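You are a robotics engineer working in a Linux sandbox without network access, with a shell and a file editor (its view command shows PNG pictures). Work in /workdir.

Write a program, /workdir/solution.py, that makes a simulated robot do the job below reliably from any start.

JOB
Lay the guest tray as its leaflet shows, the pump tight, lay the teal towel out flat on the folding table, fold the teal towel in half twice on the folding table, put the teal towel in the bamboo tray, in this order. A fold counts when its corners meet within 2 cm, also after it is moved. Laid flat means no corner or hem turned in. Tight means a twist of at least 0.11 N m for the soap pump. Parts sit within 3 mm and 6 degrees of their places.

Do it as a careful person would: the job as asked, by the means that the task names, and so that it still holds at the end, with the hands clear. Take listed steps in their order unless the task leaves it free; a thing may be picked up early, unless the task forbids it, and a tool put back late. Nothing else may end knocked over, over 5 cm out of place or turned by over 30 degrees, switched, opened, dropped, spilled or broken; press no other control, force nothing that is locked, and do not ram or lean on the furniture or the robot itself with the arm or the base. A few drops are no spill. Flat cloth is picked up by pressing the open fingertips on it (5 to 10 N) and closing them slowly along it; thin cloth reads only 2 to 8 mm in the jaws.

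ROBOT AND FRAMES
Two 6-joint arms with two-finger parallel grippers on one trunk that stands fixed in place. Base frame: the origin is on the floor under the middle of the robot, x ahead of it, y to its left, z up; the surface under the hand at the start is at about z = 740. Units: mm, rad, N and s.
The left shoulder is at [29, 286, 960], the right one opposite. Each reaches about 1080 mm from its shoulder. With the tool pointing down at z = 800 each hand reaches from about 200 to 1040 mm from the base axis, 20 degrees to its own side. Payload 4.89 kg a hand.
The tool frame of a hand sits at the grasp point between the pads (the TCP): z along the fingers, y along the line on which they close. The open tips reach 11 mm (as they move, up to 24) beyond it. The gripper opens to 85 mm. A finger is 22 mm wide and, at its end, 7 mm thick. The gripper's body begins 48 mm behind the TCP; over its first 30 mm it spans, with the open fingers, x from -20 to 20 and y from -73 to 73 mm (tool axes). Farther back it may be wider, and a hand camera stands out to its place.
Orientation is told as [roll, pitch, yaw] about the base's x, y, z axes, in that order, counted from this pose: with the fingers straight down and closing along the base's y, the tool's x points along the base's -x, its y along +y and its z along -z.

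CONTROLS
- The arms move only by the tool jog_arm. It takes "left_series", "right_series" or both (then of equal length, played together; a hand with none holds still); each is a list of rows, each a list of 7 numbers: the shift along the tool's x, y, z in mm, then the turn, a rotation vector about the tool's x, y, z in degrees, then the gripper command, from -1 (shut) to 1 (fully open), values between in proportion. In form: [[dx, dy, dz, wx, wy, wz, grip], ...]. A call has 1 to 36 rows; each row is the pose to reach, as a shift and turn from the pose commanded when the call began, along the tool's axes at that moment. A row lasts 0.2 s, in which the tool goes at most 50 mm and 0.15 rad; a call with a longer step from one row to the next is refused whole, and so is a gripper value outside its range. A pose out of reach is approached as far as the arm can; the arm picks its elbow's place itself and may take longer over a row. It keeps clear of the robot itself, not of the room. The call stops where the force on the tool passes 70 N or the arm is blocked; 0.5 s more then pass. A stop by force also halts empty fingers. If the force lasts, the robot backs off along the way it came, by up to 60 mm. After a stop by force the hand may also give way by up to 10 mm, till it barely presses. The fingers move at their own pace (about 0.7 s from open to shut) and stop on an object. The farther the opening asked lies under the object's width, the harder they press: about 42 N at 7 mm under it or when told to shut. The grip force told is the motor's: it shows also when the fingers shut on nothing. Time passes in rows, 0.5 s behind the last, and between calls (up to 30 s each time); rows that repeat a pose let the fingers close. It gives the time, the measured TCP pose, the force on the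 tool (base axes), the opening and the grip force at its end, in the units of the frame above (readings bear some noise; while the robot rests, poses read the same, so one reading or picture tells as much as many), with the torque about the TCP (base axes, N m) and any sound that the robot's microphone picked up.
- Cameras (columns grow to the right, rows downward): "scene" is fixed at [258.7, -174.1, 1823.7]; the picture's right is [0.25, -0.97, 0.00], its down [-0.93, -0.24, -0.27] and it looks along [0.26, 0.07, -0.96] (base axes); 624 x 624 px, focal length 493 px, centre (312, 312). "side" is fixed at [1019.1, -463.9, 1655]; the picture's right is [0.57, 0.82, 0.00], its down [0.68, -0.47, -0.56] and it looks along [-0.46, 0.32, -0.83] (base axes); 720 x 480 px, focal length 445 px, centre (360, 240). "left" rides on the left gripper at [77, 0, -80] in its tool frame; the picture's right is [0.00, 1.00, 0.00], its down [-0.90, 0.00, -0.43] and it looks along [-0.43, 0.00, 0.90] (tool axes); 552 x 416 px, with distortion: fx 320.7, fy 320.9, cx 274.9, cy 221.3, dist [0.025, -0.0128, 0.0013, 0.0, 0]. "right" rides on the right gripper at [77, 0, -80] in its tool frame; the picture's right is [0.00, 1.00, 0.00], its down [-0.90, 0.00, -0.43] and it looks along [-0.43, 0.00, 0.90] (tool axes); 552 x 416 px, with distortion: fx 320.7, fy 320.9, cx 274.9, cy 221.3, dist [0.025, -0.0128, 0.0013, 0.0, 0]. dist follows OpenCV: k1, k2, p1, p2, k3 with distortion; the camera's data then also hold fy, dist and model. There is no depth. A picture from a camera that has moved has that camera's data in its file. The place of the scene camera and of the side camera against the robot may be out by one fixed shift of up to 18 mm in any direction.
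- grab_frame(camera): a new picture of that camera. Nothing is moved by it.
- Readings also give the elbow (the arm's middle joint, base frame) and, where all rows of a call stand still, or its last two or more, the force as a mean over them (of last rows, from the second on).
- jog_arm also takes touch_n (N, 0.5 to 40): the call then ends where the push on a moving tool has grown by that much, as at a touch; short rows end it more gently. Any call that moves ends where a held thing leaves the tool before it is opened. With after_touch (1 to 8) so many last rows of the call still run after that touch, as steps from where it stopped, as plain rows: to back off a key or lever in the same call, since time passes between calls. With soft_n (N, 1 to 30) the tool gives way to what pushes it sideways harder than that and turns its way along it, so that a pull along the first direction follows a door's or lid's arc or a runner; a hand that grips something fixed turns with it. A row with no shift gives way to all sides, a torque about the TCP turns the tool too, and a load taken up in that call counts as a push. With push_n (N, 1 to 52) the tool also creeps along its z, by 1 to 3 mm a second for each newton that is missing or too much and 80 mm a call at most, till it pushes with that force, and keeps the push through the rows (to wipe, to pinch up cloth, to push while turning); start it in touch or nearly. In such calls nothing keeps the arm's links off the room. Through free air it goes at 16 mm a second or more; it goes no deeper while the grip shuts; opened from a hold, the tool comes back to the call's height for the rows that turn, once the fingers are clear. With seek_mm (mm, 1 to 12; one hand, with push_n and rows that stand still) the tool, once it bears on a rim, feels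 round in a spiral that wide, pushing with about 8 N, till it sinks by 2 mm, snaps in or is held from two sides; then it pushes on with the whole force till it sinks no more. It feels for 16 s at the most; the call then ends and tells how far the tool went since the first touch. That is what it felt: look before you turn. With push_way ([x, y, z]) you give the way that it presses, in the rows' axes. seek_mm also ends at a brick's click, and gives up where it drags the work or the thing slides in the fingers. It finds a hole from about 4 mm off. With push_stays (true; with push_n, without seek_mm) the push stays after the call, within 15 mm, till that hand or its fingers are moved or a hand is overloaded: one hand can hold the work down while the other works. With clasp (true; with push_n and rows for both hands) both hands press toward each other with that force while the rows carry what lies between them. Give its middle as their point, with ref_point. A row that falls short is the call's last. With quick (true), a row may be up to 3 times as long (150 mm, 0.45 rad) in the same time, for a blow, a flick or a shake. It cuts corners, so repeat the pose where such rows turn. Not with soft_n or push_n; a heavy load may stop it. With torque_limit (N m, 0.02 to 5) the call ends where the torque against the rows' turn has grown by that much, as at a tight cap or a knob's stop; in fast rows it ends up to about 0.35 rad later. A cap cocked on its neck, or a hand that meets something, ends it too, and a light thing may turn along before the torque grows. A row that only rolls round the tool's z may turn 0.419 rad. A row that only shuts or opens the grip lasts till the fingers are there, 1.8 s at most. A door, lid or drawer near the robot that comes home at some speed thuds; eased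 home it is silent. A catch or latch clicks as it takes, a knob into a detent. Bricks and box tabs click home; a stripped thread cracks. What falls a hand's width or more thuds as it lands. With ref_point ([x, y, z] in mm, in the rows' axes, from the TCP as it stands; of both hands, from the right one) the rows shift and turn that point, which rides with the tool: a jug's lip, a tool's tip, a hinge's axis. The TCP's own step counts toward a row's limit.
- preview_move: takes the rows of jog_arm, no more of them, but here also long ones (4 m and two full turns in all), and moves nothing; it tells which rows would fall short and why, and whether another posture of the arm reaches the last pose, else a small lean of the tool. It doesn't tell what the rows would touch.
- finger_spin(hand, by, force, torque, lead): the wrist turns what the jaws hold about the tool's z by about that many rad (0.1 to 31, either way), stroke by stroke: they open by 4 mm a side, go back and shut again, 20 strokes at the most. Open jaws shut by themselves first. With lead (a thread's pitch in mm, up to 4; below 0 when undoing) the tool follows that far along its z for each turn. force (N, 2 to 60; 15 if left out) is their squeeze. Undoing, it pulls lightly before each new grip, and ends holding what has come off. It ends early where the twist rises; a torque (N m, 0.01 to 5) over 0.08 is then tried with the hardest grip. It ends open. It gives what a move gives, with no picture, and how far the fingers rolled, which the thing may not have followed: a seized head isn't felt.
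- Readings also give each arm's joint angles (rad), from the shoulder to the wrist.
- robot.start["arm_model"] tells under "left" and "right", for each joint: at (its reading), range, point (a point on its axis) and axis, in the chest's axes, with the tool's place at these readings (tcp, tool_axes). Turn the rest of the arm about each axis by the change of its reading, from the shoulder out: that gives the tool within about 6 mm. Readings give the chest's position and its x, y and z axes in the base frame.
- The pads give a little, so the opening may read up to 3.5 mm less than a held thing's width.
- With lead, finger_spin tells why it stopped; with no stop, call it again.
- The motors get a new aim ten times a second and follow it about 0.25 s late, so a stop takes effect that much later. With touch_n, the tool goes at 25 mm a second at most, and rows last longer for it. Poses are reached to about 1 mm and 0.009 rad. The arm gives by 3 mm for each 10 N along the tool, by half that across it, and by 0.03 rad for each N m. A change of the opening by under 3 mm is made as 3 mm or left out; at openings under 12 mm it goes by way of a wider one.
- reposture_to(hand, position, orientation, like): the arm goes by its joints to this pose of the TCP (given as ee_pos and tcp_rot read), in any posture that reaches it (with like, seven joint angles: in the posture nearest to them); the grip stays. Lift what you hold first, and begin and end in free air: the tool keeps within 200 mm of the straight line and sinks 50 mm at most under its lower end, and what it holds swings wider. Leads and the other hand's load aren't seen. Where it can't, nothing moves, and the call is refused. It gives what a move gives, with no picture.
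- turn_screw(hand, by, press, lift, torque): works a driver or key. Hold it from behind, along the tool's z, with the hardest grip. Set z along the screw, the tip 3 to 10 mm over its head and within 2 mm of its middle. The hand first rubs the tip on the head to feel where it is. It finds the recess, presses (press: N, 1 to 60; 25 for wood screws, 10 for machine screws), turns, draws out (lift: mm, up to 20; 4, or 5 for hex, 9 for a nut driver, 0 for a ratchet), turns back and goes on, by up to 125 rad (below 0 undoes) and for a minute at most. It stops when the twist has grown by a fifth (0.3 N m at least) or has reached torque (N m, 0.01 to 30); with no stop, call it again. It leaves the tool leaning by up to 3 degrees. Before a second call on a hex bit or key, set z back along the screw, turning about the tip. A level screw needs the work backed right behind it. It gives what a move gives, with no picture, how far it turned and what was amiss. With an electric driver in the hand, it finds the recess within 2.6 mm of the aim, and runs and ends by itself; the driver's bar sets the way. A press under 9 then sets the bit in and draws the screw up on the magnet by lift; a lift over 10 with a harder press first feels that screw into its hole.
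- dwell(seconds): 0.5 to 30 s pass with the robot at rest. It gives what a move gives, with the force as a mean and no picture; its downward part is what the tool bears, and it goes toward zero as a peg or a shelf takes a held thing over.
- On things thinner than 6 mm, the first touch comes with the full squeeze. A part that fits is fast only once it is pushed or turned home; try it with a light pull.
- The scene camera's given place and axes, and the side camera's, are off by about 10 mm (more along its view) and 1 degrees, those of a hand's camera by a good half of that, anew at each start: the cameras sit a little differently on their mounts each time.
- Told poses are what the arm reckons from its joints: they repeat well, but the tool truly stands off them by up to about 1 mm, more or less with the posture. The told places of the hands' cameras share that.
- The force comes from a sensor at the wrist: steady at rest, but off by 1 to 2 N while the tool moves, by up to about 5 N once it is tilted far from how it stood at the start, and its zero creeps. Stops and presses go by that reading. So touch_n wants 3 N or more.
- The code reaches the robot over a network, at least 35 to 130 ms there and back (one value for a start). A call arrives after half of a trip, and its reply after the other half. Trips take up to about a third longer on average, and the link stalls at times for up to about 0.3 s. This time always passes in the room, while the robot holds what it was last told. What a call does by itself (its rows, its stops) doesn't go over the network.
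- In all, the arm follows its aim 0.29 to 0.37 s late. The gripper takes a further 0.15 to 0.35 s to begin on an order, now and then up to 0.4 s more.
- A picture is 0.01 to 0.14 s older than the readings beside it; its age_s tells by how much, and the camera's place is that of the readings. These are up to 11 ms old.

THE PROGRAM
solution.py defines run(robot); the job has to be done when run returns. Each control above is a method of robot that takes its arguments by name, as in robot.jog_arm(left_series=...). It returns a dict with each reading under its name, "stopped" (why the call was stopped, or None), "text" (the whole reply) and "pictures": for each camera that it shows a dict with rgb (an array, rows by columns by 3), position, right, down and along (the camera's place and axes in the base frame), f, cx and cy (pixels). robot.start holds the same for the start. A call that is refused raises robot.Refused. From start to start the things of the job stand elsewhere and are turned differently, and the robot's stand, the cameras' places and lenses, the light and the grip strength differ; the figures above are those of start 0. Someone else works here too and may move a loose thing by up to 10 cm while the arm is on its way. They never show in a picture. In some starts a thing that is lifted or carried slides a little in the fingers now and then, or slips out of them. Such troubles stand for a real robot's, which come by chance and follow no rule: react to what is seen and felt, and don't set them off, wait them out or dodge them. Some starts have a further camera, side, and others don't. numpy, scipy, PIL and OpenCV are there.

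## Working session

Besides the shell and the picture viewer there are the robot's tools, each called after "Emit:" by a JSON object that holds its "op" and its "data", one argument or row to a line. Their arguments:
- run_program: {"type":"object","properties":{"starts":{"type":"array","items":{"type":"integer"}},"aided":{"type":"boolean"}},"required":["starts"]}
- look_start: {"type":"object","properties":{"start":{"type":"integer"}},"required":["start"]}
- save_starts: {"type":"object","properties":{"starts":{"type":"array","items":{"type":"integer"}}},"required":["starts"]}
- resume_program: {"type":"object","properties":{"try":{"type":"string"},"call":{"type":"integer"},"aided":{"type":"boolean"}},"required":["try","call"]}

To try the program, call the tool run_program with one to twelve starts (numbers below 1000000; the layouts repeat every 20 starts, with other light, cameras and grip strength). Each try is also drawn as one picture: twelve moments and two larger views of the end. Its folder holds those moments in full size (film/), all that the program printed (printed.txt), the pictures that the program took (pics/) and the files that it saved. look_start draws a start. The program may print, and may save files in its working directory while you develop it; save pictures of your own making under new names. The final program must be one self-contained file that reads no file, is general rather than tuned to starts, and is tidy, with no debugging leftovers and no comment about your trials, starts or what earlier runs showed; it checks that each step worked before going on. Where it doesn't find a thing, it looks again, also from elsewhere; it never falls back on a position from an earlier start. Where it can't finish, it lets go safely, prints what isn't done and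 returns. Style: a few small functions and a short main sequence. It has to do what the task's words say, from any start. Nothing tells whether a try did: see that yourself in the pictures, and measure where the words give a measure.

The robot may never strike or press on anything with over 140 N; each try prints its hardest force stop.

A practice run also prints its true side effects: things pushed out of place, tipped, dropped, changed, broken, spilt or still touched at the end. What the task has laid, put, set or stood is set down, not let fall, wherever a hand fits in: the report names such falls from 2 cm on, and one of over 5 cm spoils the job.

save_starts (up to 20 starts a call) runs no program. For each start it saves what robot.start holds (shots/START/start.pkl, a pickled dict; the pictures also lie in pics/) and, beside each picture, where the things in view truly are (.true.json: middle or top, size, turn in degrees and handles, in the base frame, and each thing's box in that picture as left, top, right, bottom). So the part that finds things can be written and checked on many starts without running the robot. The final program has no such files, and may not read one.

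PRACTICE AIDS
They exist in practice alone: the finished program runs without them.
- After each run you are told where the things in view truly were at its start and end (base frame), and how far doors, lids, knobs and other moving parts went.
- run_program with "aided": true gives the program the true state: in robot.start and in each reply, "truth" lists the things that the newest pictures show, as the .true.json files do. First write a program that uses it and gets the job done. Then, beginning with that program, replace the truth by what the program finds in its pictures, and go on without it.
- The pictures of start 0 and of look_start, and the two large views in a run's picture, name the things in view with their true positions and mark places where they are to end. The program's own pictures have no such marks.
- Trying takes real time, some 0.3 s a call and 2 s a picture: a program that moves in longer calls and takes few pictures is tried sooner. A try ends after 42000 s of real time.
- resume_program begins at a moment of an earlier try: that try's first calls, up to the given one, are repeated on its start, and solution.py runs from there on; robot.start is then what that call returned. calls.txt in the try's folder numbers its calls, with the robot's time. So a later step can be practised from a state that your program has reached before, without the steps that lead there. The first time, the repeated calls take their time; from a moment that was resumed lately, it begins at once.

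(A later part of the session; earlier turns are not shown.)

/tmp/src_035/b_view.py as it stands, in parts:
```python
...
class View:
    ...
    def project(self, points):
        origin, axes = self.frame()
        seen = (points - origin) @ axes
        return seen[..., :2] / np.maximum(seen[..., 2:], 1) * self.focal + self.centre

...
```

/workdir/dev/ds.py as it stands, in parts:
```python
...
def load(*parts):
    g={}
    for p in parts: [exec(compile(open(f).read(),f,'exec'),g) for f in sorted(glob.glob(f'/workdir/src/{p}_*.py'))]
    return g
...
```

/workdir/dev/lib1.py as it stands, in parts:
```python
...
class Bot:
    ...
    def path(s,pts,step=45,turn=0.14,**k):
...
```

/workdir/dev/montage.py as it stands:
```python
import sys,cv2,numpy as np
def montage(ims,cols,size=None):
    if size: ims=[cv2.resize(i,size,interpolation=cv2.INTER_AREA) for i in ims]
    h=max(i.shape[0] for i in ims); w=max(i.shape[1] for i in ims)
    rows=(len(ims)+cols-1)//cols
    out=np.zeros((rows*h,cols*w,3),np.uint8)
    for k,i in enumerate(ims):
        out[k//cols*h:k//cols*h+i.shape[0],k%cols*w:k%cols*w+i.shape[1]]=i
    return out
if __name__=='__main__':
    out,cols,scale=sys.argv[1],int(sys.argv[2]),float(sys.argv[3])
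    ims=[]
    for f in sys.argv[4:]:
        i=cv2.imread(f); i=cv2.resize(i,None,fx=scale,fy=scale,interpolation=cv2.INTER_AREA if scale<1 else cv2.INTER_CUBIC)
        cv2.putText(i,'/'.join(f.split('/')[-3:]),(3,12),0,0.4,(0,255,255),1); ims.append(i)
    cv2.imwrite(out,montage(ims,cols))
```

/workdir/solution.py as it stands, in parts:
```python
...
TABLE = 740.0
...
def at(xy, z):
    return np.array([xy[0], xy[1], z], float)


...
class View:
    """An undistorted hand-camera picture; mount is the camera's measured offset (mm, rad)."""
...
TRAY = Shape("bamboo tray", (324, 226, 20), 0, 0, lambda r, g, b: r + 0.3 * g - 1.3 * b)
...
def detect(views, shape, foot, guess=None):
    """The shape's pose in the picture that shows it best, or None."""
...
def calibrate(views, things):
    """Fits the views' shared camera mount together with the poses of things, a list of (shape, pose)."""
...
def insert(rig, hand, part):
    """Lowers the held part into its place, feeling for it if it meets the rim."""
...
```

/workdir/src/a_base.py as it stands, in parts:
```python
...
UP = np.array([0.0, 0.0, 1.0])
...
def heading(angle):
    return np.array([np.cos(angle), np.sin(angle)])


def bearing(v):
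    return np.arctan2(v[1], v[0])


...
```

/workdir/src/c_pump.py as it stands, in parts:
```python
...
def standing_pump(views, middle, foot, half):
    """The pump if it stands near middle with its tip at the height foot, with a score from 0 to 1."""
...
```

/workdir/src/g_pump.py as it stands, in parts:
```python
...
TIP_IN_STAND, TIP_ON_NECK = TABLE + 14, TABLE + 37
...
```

```bash
cd /workdir; cat src/f_parts.py; ls dev; cat dev/build.sh; cat dev/e11.py; ls runs | tail -40
```

```text
# ---------------------------------------------------------------- bottle, dish and soap

Part = namedtuple("Part", "shape place rim grip")
BOTTLE_PART = Part(BOTTLE, (110.9, 60, 5), 15, 62)
DISH_PART = Part(DISH, (110.9, -42, 5), 15, 34)
SOAP_PART = Part(SOAP, (110.9, -42, 27), 5, 30)
ABOVE = TABLE + 120


def far_limit(rig):
    """How far ahead the table is free of the leaflet."""
    return rig.places[TRAY.name][0] + 175


def free_spot(rig, hands):
    """The roomiest spot of bare table that these hands reach."""
    cells = np.insert(CELLS, 2, CLEAR + 50, axis=2)
    spare = np.min([spare_reach(hand, cells) for hand in hands], 0)
    worth = room(rig.bare) - 0.03 * abs(CELLS[..., 1]) + np.minimum(spare - 20, 0)
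    worth -= 0.5 * (CELLS[..., 0] - far_limit(rig) + 110).clip(0)
    return CELLS[np.unravel_index(worth.argmax(), worth.shape)]


def let_go(rig, hand):
    rig.grip(hand, min(85, rig.width(hand) + 16))
    rig.move(hand, at(rig.position(hand), max(rig.position(hand)[2] + 60, CLEAR)))


def set_aside(rig, hand, tipped=False):
    """Puts what the hand holds on a free spot that both hands reach; tipped turns the camera's side of it up."""
    spot = free_spot(rig, HANDS)
    axes = tool_axes(SIDE[hand] * np.pi / 2, 1.1) if tipped else tool_axes(rig.yaw(hand))
    position = at(spot - 35 * axes[:2, 2], ABOVE)
    rig.travel(hand, position, axes)
    rig.places[rig.load] = np.r_[spot, TABLE, rig.places[rig.load][3:]]
    rig.move(hand, at(position, TABLE + 10), touch_n=4)
    let_go(rig, hand)


def free_hands(rig):
    """Sets down whatever is still held, lifts both hands clear and looks over the table."""
    for hand in HANDS:
        with suppress(Trouble, rig.robot.Refused):
            if rig.load and rig.opening[hand] == 0 and rig.width(hand) > 2:
                set_aside(rig, hand)
        let_go(rig, hand)
    overview(rig)


def squeeze(rig, hand, width):
    """Shuts the fingers on a thing of this width."""
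    if abs(rig.grip(hand, 0) - width + 1) > 3:
        note("width", rig.width(hand), width)
        rig.grip(hand, min(85, width + 20))
        raise Trouble("the fingers did not close on the thing")


def close_on(rig, hand, position, axes, width, slack=0.0):
    """Lowers the open hand round a thing of this width, to within slack of position, and grips it."""
    rig.opening[hand] = min(85, width + 22)
    rig.travel(hand, position - max(45, ABOVE - position[2]) * axes[:, 2], axes)
    if rig.move(hand, position, axes, touch_n=6):
        short = (position - rig.position(hand)) @ axes[:, 2] + 3
        if short > slack + 3:
            raise Trouble("the fingers met something on their way down")
        position = position - short * axes[:, 2]
    rig.settle(hand, position, axes)
    squeeze(rig, hand, width)


def insert(rig, hand, part):
    """Lowers the held part into its place, feeling for it if it meets the rim."""
    tray = rig.places[TRAY.name]
    seat, axes = placed(part.place, tray) + UP * part.grip, tool_axes(tray[3] + np.pi / 2)
    rig.travel(hand, at(seat, CLEAR), axes)
    rig.move(hand, seat + UP * (part.rim + 25), axes)
    if not rig.move(hand, seat + UP * (part.rim + 3), axes, touch_n=6):
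        rig.settle(hand, seat + UP * (part.rim + 3), axes, part.grip)
        rig.shift(hand, -UP * (part.rim + 12), touch_n=6)
    note("inserted", part.shape.name, rig.position(hand) - seat)
    if part.rim > 10 and rig.position(hand)[2] > seat[2] + 7:
        rig.steps(hand, np.zeros((3, 6)), push_n=10, seek_mm=4)
        note("sought", rig.position(hand) - seat, rig.state["stopped"])
    if rig.position(hand)[2] > seat[2] + 12:
        rig.move(hand, at(seat, CLEAR))
        rig.places[part.shape.name][3] = tray[3]
        set_aside(rig, hand)
        raise Trouble(f"the {part.shape.name} did not go into its place")
    rig.places[part.shape.name] = np.r_[placed(part.place, tray), tray[3]]
    let_go(rig, hand)


def is_seated(rig, part):
    """Whether what shows of the part over the rim is in its place; the soap is also brighter than its well."""
    tray = view_tray(rig)
    showing = part.shape._replace(size=np.subtract(part.shape.size, UP * part.rim))
    if part.shape is SOAP:
        showing = showing._replace(colour=lambda r, g, b: SOAP.colour(r, g, b) + 0.5 * r)
    goal = np.r_[placed(part.place, tray) + UP * part.rim, tray[3]]
    pose, share = fit_pose(close_views(rig, "right", goal[:3] + UP * showing.size[2]), showing, goal, 1)
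    note("seated", part.shape.name, (pose - goal) * [1, 1, 1, 57.3], share)
    rig.places[part.shape.name] = (pose + goal) / 2 - np.r_[UP * part.rim, 0]
    return share > 0.5 and norm(pose[:2] - goal[:2]) < 2.5 and pose[2] < goal[2] + 4 and abs(pose[3] - goal[3]) < 0.08


def carrier(point):
    """The hand that takes a thing from point: the right one if it reaches that far."""
    return "right" if spare_reach("right", at(point, CLEAR)) > 10 else "left"


def upright_grip(part, pose, crosswise):
    """Height, width and tool axes of a grip, in the part's frame."""
    yaw = wrap(pose[3], np.pi / 2 if part.shape is BOTTLE else np.pi) - pose[3]
    return part.grip, part.shape.size[crosswise], tool_axes(yaw if crosswise else yaw + np.pi / 2)


def toppled_grip(shape, top_ahead, reverse):
    """Likewise for a toppled part, with the camera on the side of its top, or else on the other."""
    return max(shape.size[2] - 14, 30), shape.size[1], tool_axes(np.pi * (top_ahead != reverse), 0 if reverse else -0.2)


def lift_part(rig, part, choose_hand=carrier, other_way=False, aside=0):
    """Lifts the part; gives the hand if it can set the part in as it holds it, or else puts it on a free spot."""
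    hand, shape, pose = locate(rig, part.shape, choose_hand)
    lying = shape is not part.shape
    height, width, axes = (toppled_grip(shape, top_is_ahead(rig, hand, shape, pose), other_way) if lying
                           else upright_grip(part, pose, other_way))
    too_far = spare_reach(hand, at(placed(part.place, rig.places[TRAY.name]), CLEAR)) < 10
    ready = not (lying or other_way or aside or too_far or norm(pose[4:]) > 0.05)
    slack = 0 if ready else max(shape.size[2] - height + tip_reach(width) - 14, 0)
    frame = axes_of([*pose[:4], *pose[4:].clip(-0.3, 0.3)])
    close_on(rig, hand, placed(UP * height + aside * axes[:, 0], pose), frame @ axes, width, slack)
    rig.move(hand, at(pose, CLEAR))
    return hand if ready else set_aside(rig, hand, tipped=lying and not other_way)


def lay_part(rig, part, ways):
    """Brings a part to its place in the bamboo tray; ways gives the hand and grip that each try begins with."""
    rig.load = part.shape.name
    view_tray(rig)
    hand = lift_part(rig, part, *next(ways)) or lift_part(rig, part) or lift_part(rig, part)
    if hand:
        insert(rig, hand, part)
    if not (hand and is_seated(rig, part)):
        raise Trouble(f"the {part.shape.name} does not sit in its place")
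build.sh
colors.py
crop.py
dbg.py
ds.py
e1.py
e10.py
e11.py
e12.py
e2.py
e3.py
e4.py
e5.py
e6.py
e7.py
e8.py
e9.py
ed.py
fa.py
fb.py
fc.py
fd.py
fe.py
ff.py
ff2.py
fg.py
fh.py
fi.py
final.py
fj.py
fk.py
fl.py
folds.py
folds2.py
full.py
lib0.py
lib1.py
lint.py
logs.sh
montage.py
plot.py
pumps.py
rec.py
show.sh
t_cal.py
t_corner.py
t_det.py
t_det2.py
t_det3.py
t_f1.py
t_held.py
t_held2.py
t_held3.py
t_held4.py
t_lay.py
t_map.py
t_pd.py
t_pocket.py
t_pump.py
t_pump2.py
t_pv.py
t_shape.py
t_spout.py
t_tr.py
t_v.py
t_v2.py
truth_table.py
tw.py
#!/bin/bash
# no argument: final program; "full": all sources plus aids; else: sources without main, aids and the files
cd /workdir
if [ "$1" = full ]; then cat src/*.py dev/dbg.py dev/rec.py dev/full.py "${@:2}" > solution.py
elif [ -n "$1" ]; then cat $(ls src/*.py | grep -v z_main) dev/dbg.py "$@" > solution.py
else python3 dev/final.py > solution.py; fi
python3 -c "import ast;ast.parse(open('/workdir/solution.py').read())"

def attempt(rig, tries, recover, step, *arguments):
    for _ in range(tries):
        try:
            step(rig, *arguments); return True
        except Exception as trouble:
            note("trouble", step.__name__, repr(trouble), __import__("traceback").format_exc() if not isinstance(trouble, Trouble) else "")
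            with suppress(Trouble, rig.robot.Refused): recover(rig)
    return False
_jog=Rig.jog
def jog(s,**a):
    try: return _jog(s,**a)
    finally:
        t=s.state['text']
        if 'short' in t: k=t.index('short'); note('SHORT',[h for h in HANDS if h+'_series' in a],[len(a[x]) for x in a if 'series' in x],s.position('left'),s.position('right'),t[max(0,k-80):k+200].replace('\n',' '),[f.name for f in __import__('traceback').extract_stack()[-7:-1]])
Rig.jog=jog
def run(robot):
    rig=Rig(robot)
    ways = [(carrier,), (carrier,), (carrier, True), (nearer_hand,), (carrier, False, 20), (nearer_hand, True, 20)]
    attempt(rig,3,free_hands,survey)
    attempt(rig,5,free_hands,lay_part,BOTTLE_PART,cycle(ways))
    note('result pump',attempt(rig,3,free_hands,mount_pump))
    for hand in HANDS: rig.park(hand)
043_start1001
043_start138
043_start172
043_start186
043_start191
043_start193
043_start194
043_start195
043_start197
043_start198
043_start199
043_start4
044_start0
044_start1001
044_start1002
044_start1003
044_start1005
044_start1011
044_start1013
044_start1015
044_start14
044_start4
044_start6
044_start9
045_start1001
045_start1003
045_start4
045_start6
046_start228
046_start229
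046_start230
046_start231
046_start232
046_start233
046_start234
046_start235
046_start236
046_start237
046_start238
046_start239
```

```bash
cd /workdir; ls runs/046_start236/pics | head -20; ls runs/046_start236/pics | wc -l; cat dev/t_spout.py; cat dev/rec.py dev/dbg.py dev/full.py; grep -n "grab_frame" runs/046_start236/calls.txt | awk '{printf "%s:%s ", $1,$2}'; cat runs/046_start236/pics/$(ls runs/046_start236/pics | grep json | sed -n 10p)
```

```text
000_left.json
000_left.png
000_right.json
000_right.png
000_scene.json
000_scene.png
000_side.json
000_side.png
002_left.json
002_left.png
003_right.json
003_right.png
005_left.json
005_left.png
006_right.json
006_right.png
010_right.json
010_right.png
013_right.json
013_right.png
236
from ds import *
g=load('a','b','c'); globals().update(g)
from montage import montage
def spout_of(views, tip, axis):
    angles, first = np.radians(np.arange(360))[:, None, None], unit(np.cross(axis, [1, 0, 0.01]))
    spokes = np.cos(angles) * first + np.sin(angles) * np.cross(axis, first)
    strength = np.zeros((7, 360))
    for view in views:
        slope = slopes(view)
        sides = np.cross(spokes, tip + 89 * axis - view.frame()[0])
        sides /= norm(sides, axis=2, keepdims=True)
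        for row, side in product(range(7), (-2.3, 2.3)):
            points = tip + (86 + row) * axis + spokes * np.arange(12, 27, 2)[:, None] + side * sides
            strength[row] += edge_strength(view, slope, points, sides).mean(1)
    s=ndimage.gaussian_filter1d(strength, 3, mode="wrap")
    k=np.unravel_index(s.argmax(),s.shape)
    far=abs(wrap(np.arange(360)-k[1],360))>40
    return spokes[k[1],0], 86+k[0], s.max()/6, s[:,far].max()/6
ims=[]
for run in ('015_start1','015_start3','015_start5','015_start9','014_start1','014_start3','014_start5'):
    L=open(f'/workdir/runs/{run}/log.txt').read()
    m=re.search(r'close (\[.*?\]) (\[.*?\])',L); tip,axis=np.array(eval(m[1])),unit(eval(m[2]))
    P=run_views(g,run,'left'); V=[(i,mkview(g,P[i])) for i in sorted(P)]
    V=[(i,v) for i,v in V if abs(norm(v.told[0]-tip-40*axis)-250)<25 and norm(v.project(tip+40*axis)-[275,140])<60][:3]
    ids=[i for i,v in V]; V=[v for i,v in V]
    p,val=lying_pump(V,tip+40*axis,900); sp,h,a,b=spout_of(V,p.tip,p.axis)
    s=int(run.split('start')[1]); T={}
    for f in glob.glob(f'/workdir/shots/{s}/pics/*.true.json'):
        d=json.load(open(f))
        for x in (d['things'] if isinstance(d,dict) else d): T[x['name']]=x
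    off=np.array(T['soap pump']['centre'])-p.tip-47*p.axis; off-=p.axis*(off@p.axis)
    print(run,ids,'%.2f'%val,sp,h,'%.2f %.2f'%(a,b),'true',unit(off),'%.1f'%norm(off))
    for v in V:
        c=v.project(p.tip+80*p.axis).astype(int); r=60; im=v.rgb.astype(np.uint8)[...,::-1].copy()
        im=cv2.resize(cv2.copyMakeBorder(im,r,r,r,r,0)[c[1]:c[1]+2*r,c[0]:c[0]+2*r],None,fx=2,fy=2,interpolation=cv2.INTER_CUBIC)
        for q in (p.tip+h*p.axis+26*sp,p.tip+h*p.axis): cv2.circle(im,tuple(((v.project(q)-c+r)*2).astype(int).tolist()),2,(0,0,255),-1)
        ims.append(im)
cv2.imwrite('/workdir/view/m.png',montage(ims,6))

DATA=[]
_look=Rig.look
def look(rig,hand):
    r=rig.robot.grab_frame(camera=hand); t=r.get('truth') or []
    rig.tw=next((x for x in (t['things'] if isinstance(t,dict) else t) if x['name']=='teal towel'),getattr(rig,'tw',None))
    v=View(r['pictures'][hand],rig.mount[hand],shut=rig.width(hand)<40); rig.views=getattr(rig,'views',[])[-1:]+[v]
    return v
Rig.look=look
def record(rig,outline,**k):
    spot=outline.mean(0) if k.get('act')=='tray' else rig.spot; cells=table_grid(spot,300,1.5); ims=[]
    for v in rig.views:
        px=v.project(np.insert(cells,2,TABLE+4,axis=2)); ims.append(np.uint8(v.sample(v.rgb,px)*(v.sample(v.clear,px)>0.99)[...,None]))
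    DATA.append(dict(outline=outline,spot=spot,tw=rig.tw,ims=ims,t=rig.state['time_s'],**k)); pickle.dump(DATA,open('data.pkl','wb'))
    DATA[-1]['views']=[(v.told,v.mount.copy(),v.focal,v.centre,np.uint8(v.rgb)) for v in rig.views]
    pickle.dump(DATA,open('data.pkl','wb'))
    note('seen',k.get('act'),'open',rig.tw['lies_open'],'top',rig.tw['top_z'],'sides',np.round(sides_of(outline)),np.array(rig.tw['own_corners']).astype(int).tolist())


# ---- development aids
import pickle
def log(*a):
    with open('log.txt','a') as f: print(*[np.round(x,2).tolist() if isinstance(x,(np.ndarray,float,np.floating)) else x for x in a],file=f)
def st(rig,h,tag=''):
    l=rig.state; log(tag,h,'t',l['time_s'],l[h+'_ee_pos'],l[h+'_tcp_rot'],'F',l[h+'_wrist_force'],'T',l[h+'_ft_torque'],'w',l[h+'_gripper_width'],l[h+'_grasp_force'],(l['stopped'] or '')[:90],{k:v for k,v in l.items() if 'sound' in k or 'heard' in k} or '')
TRUTH={}
def truth(rig,cam='scene'):
    r=rig.robot.grab_frame(camera=cam); t=r.get('truth') or []
    for x in (t['things'] if isinstance(t,dict) else t):
        if 'centre' in x: TRUTH[x['name']]=x
    return TRUTH
def tpose(t): return np.array([*t['centre'][:2],t['foot_top_z'][0],np.radians(t['yaw']+90)])
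def tshow(rig,*names,cam='scene'):
    truth(rig,cam)
    for n in names: log('  truth',n,{k:v for k,v in TRUTH.get(n,{}).items() if k not in('name','size','box')})
RIG=[]
def note(*a): log('%6.1f'%RIG[0].state['time_s'],*a)
_init=Rig.__init__
def _i(s,r): _init(s,r); RIG[:]=[s]
Rig.__init__=_i
def tbrief(rig,*names,cam='scene'):
    truth(rig,cam)
    for n in names:
        t=TRUTH.get(n)
        if t: log('   truth',n,t['centre'],'yaw',t['yaw']+90,'tilt',t.get('tilt'),t['foot_top_z'])
_note=note
def note(*a):
    _note(*a)
    if a[0] in ('stroke','dropped') or (a[0]=='sought' and len(a)>3):
        rig=RIG[0]; h=min(HANDS,key=lambda h:rig.position(h)[2]); truth(rig,h) if rig.robot.start.get('truth') else None
        if 'soap pump' not in TRUTH: return
        t=TRUTH['soap pump']; b=TRUTH['square soap bottle']
        log('       pump',np.round(np.array(t['centre'][:2])+8.5*heading(np.radians(t['yaw']+90))-b['centre'][:2],0),'yaw',wrap(t['yaw']-b['yaw'],360),'tilt',t['tilt'],t['foot_top_z'],'bottle',b['centre'],np.round(rig.position(h)[:2]-b['centre'][:2],1))

Rig.force=lambda s,hand: np.array(s.state[hand + "_wrist_force"], float)

SHOTS=[]
def shot(rig,tag,hands,**k):
    return {h:rig.look(h) for h in hands}
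_record=record
def record(rig,outline,**k):
    if getattr(rig,'tw',None) is None:
        note('seen',k.get('act'),np.round(sides_of(outline)),{a:np.round(b).tolist() if not isinstance(b,dict) else {h:np.round(v).tolist() for h,v in b.items()} for a,b in k.items() if a in('lower','upper','pile','gap')}); return
    _record(rig,outline,**k)
    if k.get('act') in ('fold1','fold2','tray'):
        c=np.array(rig.tw['own_corners'])[:,:2]; d=np.sort([norm(a-b) for a,b in combinations(c,2)])
        note('TRUE',k['act'],d[1] if k['act']=='fold1' else d[-1])
2:2:2.4 3:3:2.5 5:5:4.3 6:6:4.4 9:9:12.2 11:11:15.8 13:13:18.6 15:15:23.1 17:17:25.1 20:20:32.7 22:22:36.3 24:24:38.2 26:26:41.8 28:28:43.8 31:31:51.2 33:33:55.4 35:35:60.2 37:37:62.2 53:53:92.8 55:55:97.0 57:57:101.8 59:59:104.0 62:62:109.8 64:64:113.0 66:66:118.0 68:68:124.7 70:70:128.8 72:72:133.1 85:85:174.1 87:87:177.3 89:89:182.2 92:92:196.1 94:94:200.3 96:96:204.5 121:121:262.5 173:173:366.2 175:175:370.4 177:177:375.1 179:179:378.3 181:181:383.2 183:183:386.1 185:185:390.3 187:187:395.1 189:189:397.3 207:207:447.3 209:209:451.5 211:211:456.3 213:213:458.5 215:215:460.7 217:217:464.9 219:219:469.8 221:221:471.9 243:243:509.2 245:245:513.4 247:247:518.2 249:249:520.4 251:251:524.0 252:252:524.1 254:254:525.9 255:255:526.0 257:257:530.2 258:258:530.3 271:271:573.0 272:272:573.1 274:274:575.6 275:275:575.7 288:288:613.2 289:289:613.3 302:302:657.2 303:303:657.4 316:316:704.5 317:317:704.6 323:323:729.1 324:324:729.2 329:329:742.5 330:330:742.7 336:336:763.0 341:341:770.9 356:356:812.9 357:357:813.0 359:359:815.6 360:360:815.8 362:362:820.8 363:363:820.9 376:376:861.0 377:377:861.1 390:390:899.8 391:391:899.9 404:404:940.3 405:405:940.4 418:418:975.8 419:419:975.9 430:430:1014.4 431:431:1014.5 433:433:1016.1 434:434:1016.2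 447:447:1053.2 448:448:1053.3 461:461:1090.7 462:462:1090.8 468:468:1112.6 469:469:1112.7 474:474:1126.4 475:475:1126.5 481:481:1146.3 486:486:1154.2 488:488:1158.3 489:489:1158.5 492:492:1166.2 494:494:1170.4 503:503:1196.2 505:505:1200.4 507:507:1204.6 509:509:1206.3 {"position": [349.9, -453.6, 1137.4], "right": [-0.0012, 1.0, 0.0032], "down": [0.7992, -0.0009, 0.6012], "along": [0.6012, 0.0032, -0.7992], "f": 320.7, "cx": 274.9, "cy": 221.3, "fy": 320.9, "dist": [0.025, -0.0128, 0.0013, 0.0, 0], "model": "radial", "age_s": 0.071}
```

```bash
cd /workdir; for r in 040 041 042 043 044; do dev/logs.sh $r "on bottle" 120 2>/dev/null | tail -40; done | head -120; cat dev/logs.sh; cat dev/lib1.py | head -60
```

```text
== 040_start200
 276.9 on bottle [1.12, -0.11, 27.0] 9.0 0.55
 493.6 on bottle [0.49, 0.58, 27.0] -10.03 0.54
 703.2 on bottle [0.73, 0.8, 27.0] -3.05 0.52
== 040_start201
 347.5 on bottle [0.53, -0.53, 27.0] 12.3 0.55
 601.8 on bottle [0.94, -0.05, 27.0] 5.28 0.54
 812.3 on bottle [0.35, 0.96, 27.0] -16.58 0.57
1030.5 on bottle [1.14, -0.0, 27.0] -16.63 0.58
== 040_start202
 289.0 on bottle [1.41, -0.14, 27.0] 5.54 0.55
 489.5 on bottle [1.63, -0.42, 27.0] -3.45 0.56
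== 040_start203
 639.7 on bottle [0.45, 0.35, 27.0] -141.22 0.62
 878.9 on bottle [0.56, 0.34, 27.0] 4.72 0.58
== 040_start204
 305.9 on bottle [0.24, 0.81, 27.0] -0.9 0.52
== 040_start205
 381.5 on bottle [0.72, 0.63, 27.0] 9.09 0.51
 617.5 on bottle [0.85, -0.78, 27.0] -5.92 0.54
 811.7 on bottle [0.27, -0.75, 27.0] 1.15 0.52
== 040_start206
 448.8 on bottle [-0.1, 0.23, 27.0] 12.84 0.52
 707.8 on bottle [0.39, -0.01, 27.0] -22.14 0.46
 942.0 on bottle [0.01, 0.48, 27.0] 8.88 0.51
1183.0 on bottle [-0.7, 1.1, 27.0] -13.05 0.48
== 040_start207
 302.6 on bottle [1.48, 0.38, 27.0] 6.77 0.52
 514.8 on bottle [1.48, 0.17, 27.0] -1.23 0.54
== 040_start208
 264.5 on bottle [0.08, -0.61, 27.0] -1.18 0.56
== 040_start209
 320.2 on bottle [0.07, 0.68, 27.0] -1.02 0.54
== 040_start210
 334.5 on bottle [0.25, 0.41, 27.0] -2.29 0.51
== 040_start216
 421.8 on bottle [1.08, -0.34, 27.0] -1.92 0.51
== 041_start4
== 041_start160
 326.7 on bottle [0.81, 0.92, 27.0] 9.07 0.54
 549.5 on bottle [-0.45, -0.6, 27.0] -2.0 0.51
== 041_start161
 399.4 on bottle [-0.11, 1.1, 27.0] 3.57 0.53
== 041_start163
 563.8 on bottle [-0.84, 0.2, 27.0] 6.02 0.59
 773.8 on bottle [-0.64, -0.3, 27.0] -4.07 0.61
 992.8 on bottle [-0.79, 0.0, 27.0] -3.04 0.6
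== 041_start166
 327.3 on bottle [-0.67, -0.58, 27.0] -0.52 0.55
== 041_start167
 283.5 on bottle [0.12, -1.19, 27.0] 0.09 0.55
== 041_start169
 371.4 on bottle [0.55, 0.81, 27.0] -2.54 0.52
== 041_start172
 324.1 on bottle [0.86, -0.4, 27.0] 13.88 0.51
 574.0 on bottle [0.38, -0.19, 27.0] 2.9 0.52
== 041_start173
 445.4 on bottle [0.26, 1.12, 27.0] 1.87 0.55
== 041_start174
 437.2 on bottle [0.18, -0.66, 27.0] -0.49 0.61
== 041_start177
 331.6 on bottle [0.17, -0.62, 27.0] 1.93 0.51
== 041_start179
 351.2 on bottle [-0.03, 0.68, 27.0] 9.02 0.6
 544.8 on bottle [0.34, 0.76, 27.0] -0.06 0.57
== 043_start4
 495.8 on bottle [0.43, 0.58, 27.0] -2.78 0.56
== 043_start138
 290.9 on bottle [0.5, -0.69, 27.0] -5.29 0.58
 514.7 on bottle [-0.04, -0.68, 27.0] -10.11 0.56
 729.5 on bottle [0.28, -0.91, 27.0] -7.28 0.57
 933.3 on bottle [-0.37, -0.93, 27.0] -4.22 0.55
== 043_start172
 369.1 on bottle [0.08, 0.82, 27.0] 7.78 0.51
 581.8 on bottle [0.99, 0.03, 27.0] -0.21 0.51
== 043_start186
 540.7 on bottle [1.35, 0.28, 27.0] -34.93 0.52
 765.4 on bottle [-0.07, 0.91, 27.0] 8.02 0.56
1005.0 on bottle [-0.26, 0.84, 27.0] 6.04 0.55
1214.9 on bottle [0.04, 0.62, 27.0] 3.0 0.53
== 043_start191
 265.5 on bottle [0.4, 0.82, 27.0] 0.4 0.59
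== 043_start193
 428.8 on bottle [0.94, 0.46, 27.0] 14.93 0.56
 689.5 on bottle [0.99, 0.95, 27.0] 0.94 0.57
== 043_start194
 468.2 on bottle [0.98, -0.8, 27.0] -0.6 0.55
== 043_start195
 464.8 on bottle [0.54, 0.67, 27.0] 5.49 0.6
 699.2 on bottle [0.38, 0.25, 27.0] 2.45 0.58
== 043_start197
 331.6 on bottle [1.02, 0.23, 27.0] 8.21 0.51
 555.4 on bottle [1.34, -0.53, 27.0] -2.84 0.57
== 043_start198
 338.5 on bottle [-0.33, -0.57, 27.0] -7.32 0.54
 562.8 on bottle [0.19, 0.71, 27.0] -2.41 0.52
== 043_start199
 639.8 on bottle [-0.36, 0.83, 27.0] 80.25 0.52
 859.3 on bottle [-0.18, 1.21, 27.0] 4.16 0.51
== 043_start1001
 403.4 on bottle [-0.73, -0.27, 27.0] -2.35 0.61
== 044_start0
 263.5 on bottle [0.7, 0.24, 27.0] -0.16 0.61
== 044_start4
 438.6 on bottle [-0.17, 0.85, 27.0] -7.77 0.55
 636.8 on bottle [-0.21, 0.5, 27.0] 0.25 0.53
== 044_start6
 300.2 on bottle [-0.4, 0.07, 27.0] -7.4 0.54
 504.6 on bottle [0.25, 0.12, 27.0] -4.41 0.5
 712.9 on bottle [-0.13, 0.48, 27.0] -0.4 0.53
== 044_start9
 335.1 on bottle [1.55, 0.25, 27.0] 0.56 0.5
== 044_start14
 445.6 on bottle [0.68, -0.74, 27.0] 7.87 0.47
 645.4 on bottle [0.19, -1.43, 27.0] -6.12 0.53
 869.6 on bottle [1.09, -1.24, 27.0] 0.86 0.53
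== 044_start1001
 433.4 on bottle [-0.4, -0.4, 27.0] -6.6 0.6
 650.8 on bottle [-0.44, -0.76, 27.0] -5.63 0.6
 863.4 on bottle [-0.45, -0.58, 27.0] 0.35 0.59
#!/bin/bash
# usage: logs.sh RUN [egrep pattern] [width]
for d in $(ls -d /workdir/runs/$1_start* | sort -V); do echo "== ${d##*/}"; grep -v "^{" $d/log.txt | grep -E "${2:-.}" | cut -c1-${3:-150}; done
import numpy as np, cv2, time, pickle
from scipy.spatial.transform import Rotation as Rot
DOWN = np.diag([-1.0, 1.0, -1.0]); H=('left','right')
def rpy(r=0,p=0,y=0): return Rot.from_euler('xyz',[r,p,y]).as_matrix()@DOWN
def yawR(y): return rpy(0,0,y)
def unit(v): v=np.array(v,float); return v/np.linalg.norm(v)
def log(*a):
    with open('log.txt','a') as f: print(*a,file=f)
def ri(a): return np.round(a).astype(int).tolist()
class Bot:
    def __init__(s,robot):
        s.r=robot; s.last=robot.start
        s.grip={h:(1.0 if s.last[h+'_gripper_width']>80 else -1.0 if s.last[h+'_grasp_force']>3 else s.last[h+'_gripper_width']/42.5-1) for h in H}
    def pose(s,h): return np.array(s.last[h+'_ee_pos'],float), rpy(*s.last[h+'_tcp_rot'])
    def path(s,pts,step=45,turn=0.14,**k):
        "pts: list of {hand:(p,R)}"
        hands=list(pts[0]); cur={h:s.pose(h) for h in hands}; seq=[]
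        for tg in pts:
            tg={h:(cur[h][0] if tg[h][0] is None else np.array(tg[h][0],float),cur[h][1] if tg[h][1] is None else tg[h][1]) for h in hands}
            w={h:Rot.from_matrix(cur[h][1].T@tg[h][1]).as_rotvec() for h in hands}
            n=int(max(max(1,np.ceil(np.linalg.norm(tg[h][0]-cur[h][0])/step),np.ceil(np.linalg.norm(w[h])/turn)) for h in hands))
            seq+=[{h:(cur[h][0]+(tg[h][0]-cur[h][0])*i/n,cur[h][1]@Rot.from_rotvec(w[h]*i/n).as_matrix()) for h in hands} for i in range(1,n+1)]
            cur=tg
        for i in range(0,len(seq),36):
            rows={}
            for h in hands:
                p0,R0=s.pose(h)
                rows[h+'_series']=[list(R0.T@(q[h][0]-p0))+list(Rot.from_matrix(R0.T@q[h][1]).as_rotvec(degrees=True))+[s.grip[h]] for q in seq[i:i+36]]
            s.last=s.r.jog_arm(**rows,**k)
            if s.last['stopped']:
                if 'touch_n' not in k: log('stopped',s.last['stopped'])
                break
        return s.last
    def move(s,h,p=None,R=None,w=None,**k):
        if w is not None: s.grip[h]=w/42.5-1
        return s.path([{h:(p,R)}],**k)
    def both(s,pl,Rl,pr,Rr,**k): return s.path([{'left':(pl,Rl),'right':(pr,Rr)}],**k)
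    def st(s,h,tag=''):
        l=s.last; log(tag,h,'t',l['time_s'],l[h+'_ee_pos'],l[h+'_tcp_rot'],'F',l[h+'_wrist_force'],'T',l[h+'_ft_torque'],'w',l[h+'_gripper_width'],l[h+'_grasp_force'],(l['stopped'] or '')[:60])
    def jog(s,h,rows,**k):
        s.last=s.r.jog_arm(**{h+'_series':rows},**k); s.grip[h]=rows[-1][6]; return s.last
    def pic(s,c):
        r=s.r.grab_frame(camera=c); s.truth=r.get('truth'); return r['pictures'][c]
    def thing(s,name,cam='scene'):
        if cam: s.pic(cam)
        t=s.truth['things'] if isinstance(s.truth,dict) else s.truth
        return next((x for x in t if x['name']==name),None)
    def towel(s,tag='',cam='scene'):
        t=s.thing('teal towel',cam)
        log(tag,t and (ri(t['own_corners']),t['top_z'],t['lies_open'])); return t and np.array(t['own_corners'])
    def pinch(s,h,xy,yaw,w=40,n=1,force=7,zup=850):
        R=yawR(yaw)
        s.move(h,[xy[0],xy[1],zup],R,w=w)
        s.move(h,[xy[0],xy[1],778],R)
        s.move(h,[xy[0],xy[1],745],R,touch_n=4); s.st(h,'touch')
        g=s.grip[h]
        s.jog(h,[[0,0,0,0,0,0,g]]*2+[[0,0,0,0,0,0,g+(-1-g)*k/n] for k in range(1,n+1)],push_n=force); s.st(h,'pinched')
        s.move(h,s.pose(h)[0]+[0,0,12]); s.st(h,'lifted')
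        s.jog(h,[[0,0,0,0,0,0,-1]]); s.st(h,'again')
def look_R(d,roll_hint=(0,0,1)):
```

```bash
cd /workdir/dev; cat ds.py; cat > t_sp2.py <<'EOF'
import sys, glob, json, os, pickle
sys.path.insert(0,'/workdir')
import importlib.util
spec=importlib.util.spec_from_file_location('sol','/workdir/runs/046_start236/solution.py'); S=importlib.util.module_from_spec(spec); spec.loader.exec_module(S)
globals().update({k:v for k,v in vars(S).items() if not k.startswith('__')})
from PIL import Image
TRUE={228:(-87,-89,-87),229:(-79,-82,-81),230:(-83,-85,-83),231:(-71,-73,-75),232:(-66,-68,-66),233:(-95,-97,-99),234:(-111,-112,-112),235:(-76,-78,-79),236:(-74,-76,-80),237:(-99,-101,-97),238:(-83,-83,-82),239:(-85,-87,-82)}
BOT={228:(607,-351),229:(586,-252),230:(672,-284),231:(585,-317),232:(687,-203),233:(749,-298),234:(692,-355),235:(659,-252),236:(607,-357),237:(634,-312),238:(684,-153),239:(657,-144)}
TR={228:(500,-418),229:(488,-331),230:(568,-358),231:(501,-410),232:(610,-301),233:(632,-351),234:(565,-374),235:(566,-337),236:(517,-446),237:(515,-355),238:(583,-227),239:(551,-213)}
TY0={228:-87,229:-79,230:-83,231:-71,232:-66,233:-93,234:-109,235:-76,236:-74,237:-99,238:-83,239:-85}
def pics(run,cam):
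    out={}
    for f in sorted(glob.glob(f'/workdir/runs/{run}/pics/*_{cam}.json')):
        d=json.load(open(f)); d['file']=f[:-5]+'.png'; out[int(os.path.basename(f).split('_')[0])]=d
    return out
def mk(d,mount):
    d=dict(d); d['rgb']=np.array(Image.open(d['file']).convert('RGB')); return View(d,mount)
if __name__=='__main__':
  D={}
  for s in TRUE:
    run=f'046_start{s}'; P=pics(run,'right'); ids=sorted(P)
    mount=np.zeros(6); V=[mk(P[i],mount) for i in ids[3:8]]
    pose=detect(V[1:2],TRAY,TABLE,np.r_[TR[s],TABLE,np.radians(TY0[s]+90)])
    poses,share=calibrate(V,[(TRAY,pose)])
    tgt=at(BOT[s],TABLE+110)
    sel=[i for i in ids if abs(norm(np.array(P[i]['position'])-tgt)-200)<12]
    print(s,ids[3:8],share,np.round(mount*[1,1,1,1e3,1e3,1e3],1),np.round(poses[0][:2]),np.degrees(poses[0][3])-90,sel)
    D[s]=dict(mount=mount,sel=sel)
  pickle.dump(D,open('/tmp/sp.pkl','wb'))
EOF
python3 t_sp2.py
```

```text
import pickle,glob,sys,numpy as np
np.set_printoptions(precision=2,suppress=True,linewidth=220)
def load(*parts):
    g={}
    for p in parts: [exec(compile(open(f).read(),f,'exec'),g) for f in sorted(glob.glob(f'/workdir/src/{p}_*.py'))]
    return g
def datasets():
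    for f in sorted(glob.glob('/workdir/runs/008*/data.pkl')):
        D=pickle.load(open(f,'rb')); T={}
        for d in D:
            for x in d['truth']:
                if 'centre' in x: T[x['name']]=x
                elif x['name']=='folding table': T['table']=x
        yield f[-12:-9],D,T
def tpose(t): return np.array([*t['centre'][:2],t['foot_top_z'][0],np.radians(t['yaw']+90)])
NAMES={'bamboo tray':'bamboo tray','bottle':'square soap bottle','dish':'soap dish','soap':'guest soap'}
import json,re,cv2
def run_views(g,run,hand):
    "all pictures of a hand in a run as (call, View), with the logged mount"
    m=np.zeros(6)
    try:
        x=re.findall(r'calibration %s \S+ (\[.*?\])'%hand,open(f'/workdir/runs/{run}/log.txt').read())
        if x: m=np.array(eval(x[-1]))/[1,1,1,1000,1000,1000]
    except FileNotFoundError: pass
    out={}
    for f in sorted(glob.glob(f'/workdir/runs/{run}/pics/*_{hand}.png')):
        out[int(f.split('/')[-1].split('_')[0])]=(f,m)
    return out
def mkview(g,fm,**k):
    f,m=fm; p=json.load(open(f[:-4]+'.json')); p['rgb']=cv2.imread(f)[...,::-1]; return g['View'](p,m,**k)
228 [11, 13, 16, 18, 21] 1.0 [-1.1 -0.3 -9.9  0.1  3.7  0.3] [ 500. -417.] -86.46589140697641 [70, 157, 159, 161, 194, 196, 228]
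229 [10, 13, 15, 18, 20] 1.0 [ 0.8 -3.1  3.5 -5.6  0.  -1.7] [ 488. -331.] -79.40389963355966 [75, 251, 254, 256, 290, 292, 326, 329]
230 [10, 13, 15, 18, 20] 1.0 [ 2.3 -3.7 -7.4  3.9 -2.4 -2.3] [ 568. -358.] -82.43416506869985 [94, 197, 199, 201, 294, 297, 299, 375, 377, 412, 415]
231 [10, 13, 15, 18, 20] 1.0 [ -5.4 -11.2   0.1   6.4   9.1  -2.8] [ 499. -410.] -70.84549132666096 [81, 177, 179, 182, 218, 253, 255]
232 [10, 13, 15, 18, 20] 1.0 [-4.8 -0.2  4.7  0.9  7.9 -3.1] [ 610. -302.] -66.11110963111884 [83, 247, 249, 251, 299, 335, 337]
233 [10, 13, 15, 18, 20] 1.0 [ 3.  -0.6 -5.6 -2.1 -1.6 10.9] [ 633. -352.] -93.7176687943182 [94, 227, 229, 231, 324, 326, 328, 359, 361, 398]
234 [10, 13, 15, 18, 20] 1.0 [-1.  -1.3 -1.7  2.8 -3.2 -0.9] [ 566. -374.] -109.66614146874535 [95, 226, 228, 230, 309, 311, 313, 410, 412, 414, 445, 508]
235 [10, 13, 15, 18, 20] 1.0 [-2.8 -0.9  8.6 -1.8 -5.   2.4] [ 566. -337.] -76.13057181246884 [103, 231, 233, 235, 287, 289, 333, 335]
236 [10, 13, 15, 18, 20] 1.0 [ 2.9  2.1 -6.2 -8.1 10.8 -0.9] [ 517. -445.] -73.64807620472556 [74, 212, 214, 216, 251, 287, 290]
237 [11, 13, 16, 18, 21] 1.0 [-1.3 -1.8 -4.1  9.3 -1.2 -6.4] [ 515. -355.] -98.56499803093953 [82, 217, 219, 222, 325, 327, 329, 422, 424, 426, 540, 542, 544, 573, 600]
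238 [11, 13, 16, 18, 21] 0.9979674796747967 [ 2.9  1.7  5.8  1.7 10.9 -6.2] [ 582. -227.] -82.3938612493115 [117, 198, 200, 203, 253, 255, 282, 284]
239 [10, 13, 15, 18, 20] 1.0 [ 0.2  2.2 -3.1 -6.7  7.1 -2. ] [ 551. -214.] -84.82941196130402 [73, 202, 204, 207, 252, 254, 338, 340]
```

```bash
cd /workdir/dev; cat > t_sp3.py <<'EOF'
from t_sp2 import *
from montage import montage
D=pickle.load(open('/tmp/sp.pkl','rb'))
SEL={228:[157,159,161],229:[251,254,256],230:[294,297,299],231:[177,179,182],232:[247,249,251],233:[324,326,328],234:[410,412,414],235:[231,233,235],236:[212,214,216],237:[540,542,544],238:[198,200,203],239:[202,204,207]}
def views_of(s):
    P=pics(f'046_start{s}','right'); return [mk(P[i],D[s]['mount']) for i in SEL[s]]
if __name__=='__main__':
  ims=[]
  for s in SEL:
    V=views_of(s)
    fits=[standing_pump(V,np.array(BOT[s],float),TIP_ON_NECK+l,8) for l in (-5,2)]
    p,val=max(fits,key=lambda f:f[1])
    yaw=np.degrees(bearing(-p.spout))-90
    print(s,np.round(p.tip-[*BOT[s],0],1),'%.2f est %.1f true %d err %.1f'%(val,yaw,TRUE[s][2],yaw-TRUE[s][2]))
    if s in (236,239,231,238):
      for v in V:
        c=v.project(p.tip+85*UP+10*p.spout).astype(int); r=50; im=v.rgb.astype(np.uint8)[...,::-1].copy()
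        im=cv2.resize(im[c[1]-r:c[1]+r,c[0]-r:c[0]+r],None,fx=4,fy=4,interpolation=cv2.INTER_CUBIC)
        for q in (p.tip+94*UP,p.tip+83.5*UP+30*heading(np.radians(TRUE[s][2]-90)).tolist().__class__([*heading(np.radians(TRUE[s][2]-90)),0])[0]*np.array([1,0,0])+30*np.sin(np.radians(TRUE[s][2]-90))*np.array([0,1,0])) if 0 else (p.tip+94*UP,p.tip+83.5*UP+30*at(heading(np.radians(TRUE[s][2]-90)),0)):
            cv2.circle(im,tuple(((v.project(q)-c+r+0.5)*4).astype(int).tolist()),2,(0,0,255),-1)
        ims.append(im)
  cv2.imwrite('/workdir/view/m.png',montage(ims,3))
EOF
python3 t_sp3.py
```

```text
228 [ -0.    0.8 772. ] 0.52 est -84.0 true -87 err 3.0
229 [ -0.9   1.2 772. ] 0.57 est -78.0 true -81 err 3.0
230 [-1.20e+00 -1.00e-01  7.72e+02] 0.55 est -80.0 true -83 err 3.0
231 [-3.00e-01  2.00e-01  7.72e+02] 0.55 est -73.0 true -75 err 2.0
232 [-1.00e-01 -1.30e+00  7.72e+02] 0.54 est -66.0 true -66 err 0.0
233 [ 1.00e+00 -5.00e-01  7.72e+02] 0.51 est -97.0 true -99 err 2.0
234 [-4.00e-01  1.00e+00  7.72e+02] 0.52 est -110.0 true -112 err 2.0
235 [5.00e-01 7.00e-01 7.72e+02] 0.55 est -78.0 true -79 err 1.0
236 [-2.00e-01  1.00e-01  7.72e+02] 0.55 est -76.0 true -80 err 4.0
237 [4.00e-01 6.00e-01 7.72e+02] 0.56 est -96.0 true -97 err 1.0
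238 [  0.8   1.  772. ] 0.48 est -82.0 true -82 err 0.0
239 [ 5.00e-01 -1.00e+00  7.72e+02] 0.50 est -82.0 true -82 err 0.0
```

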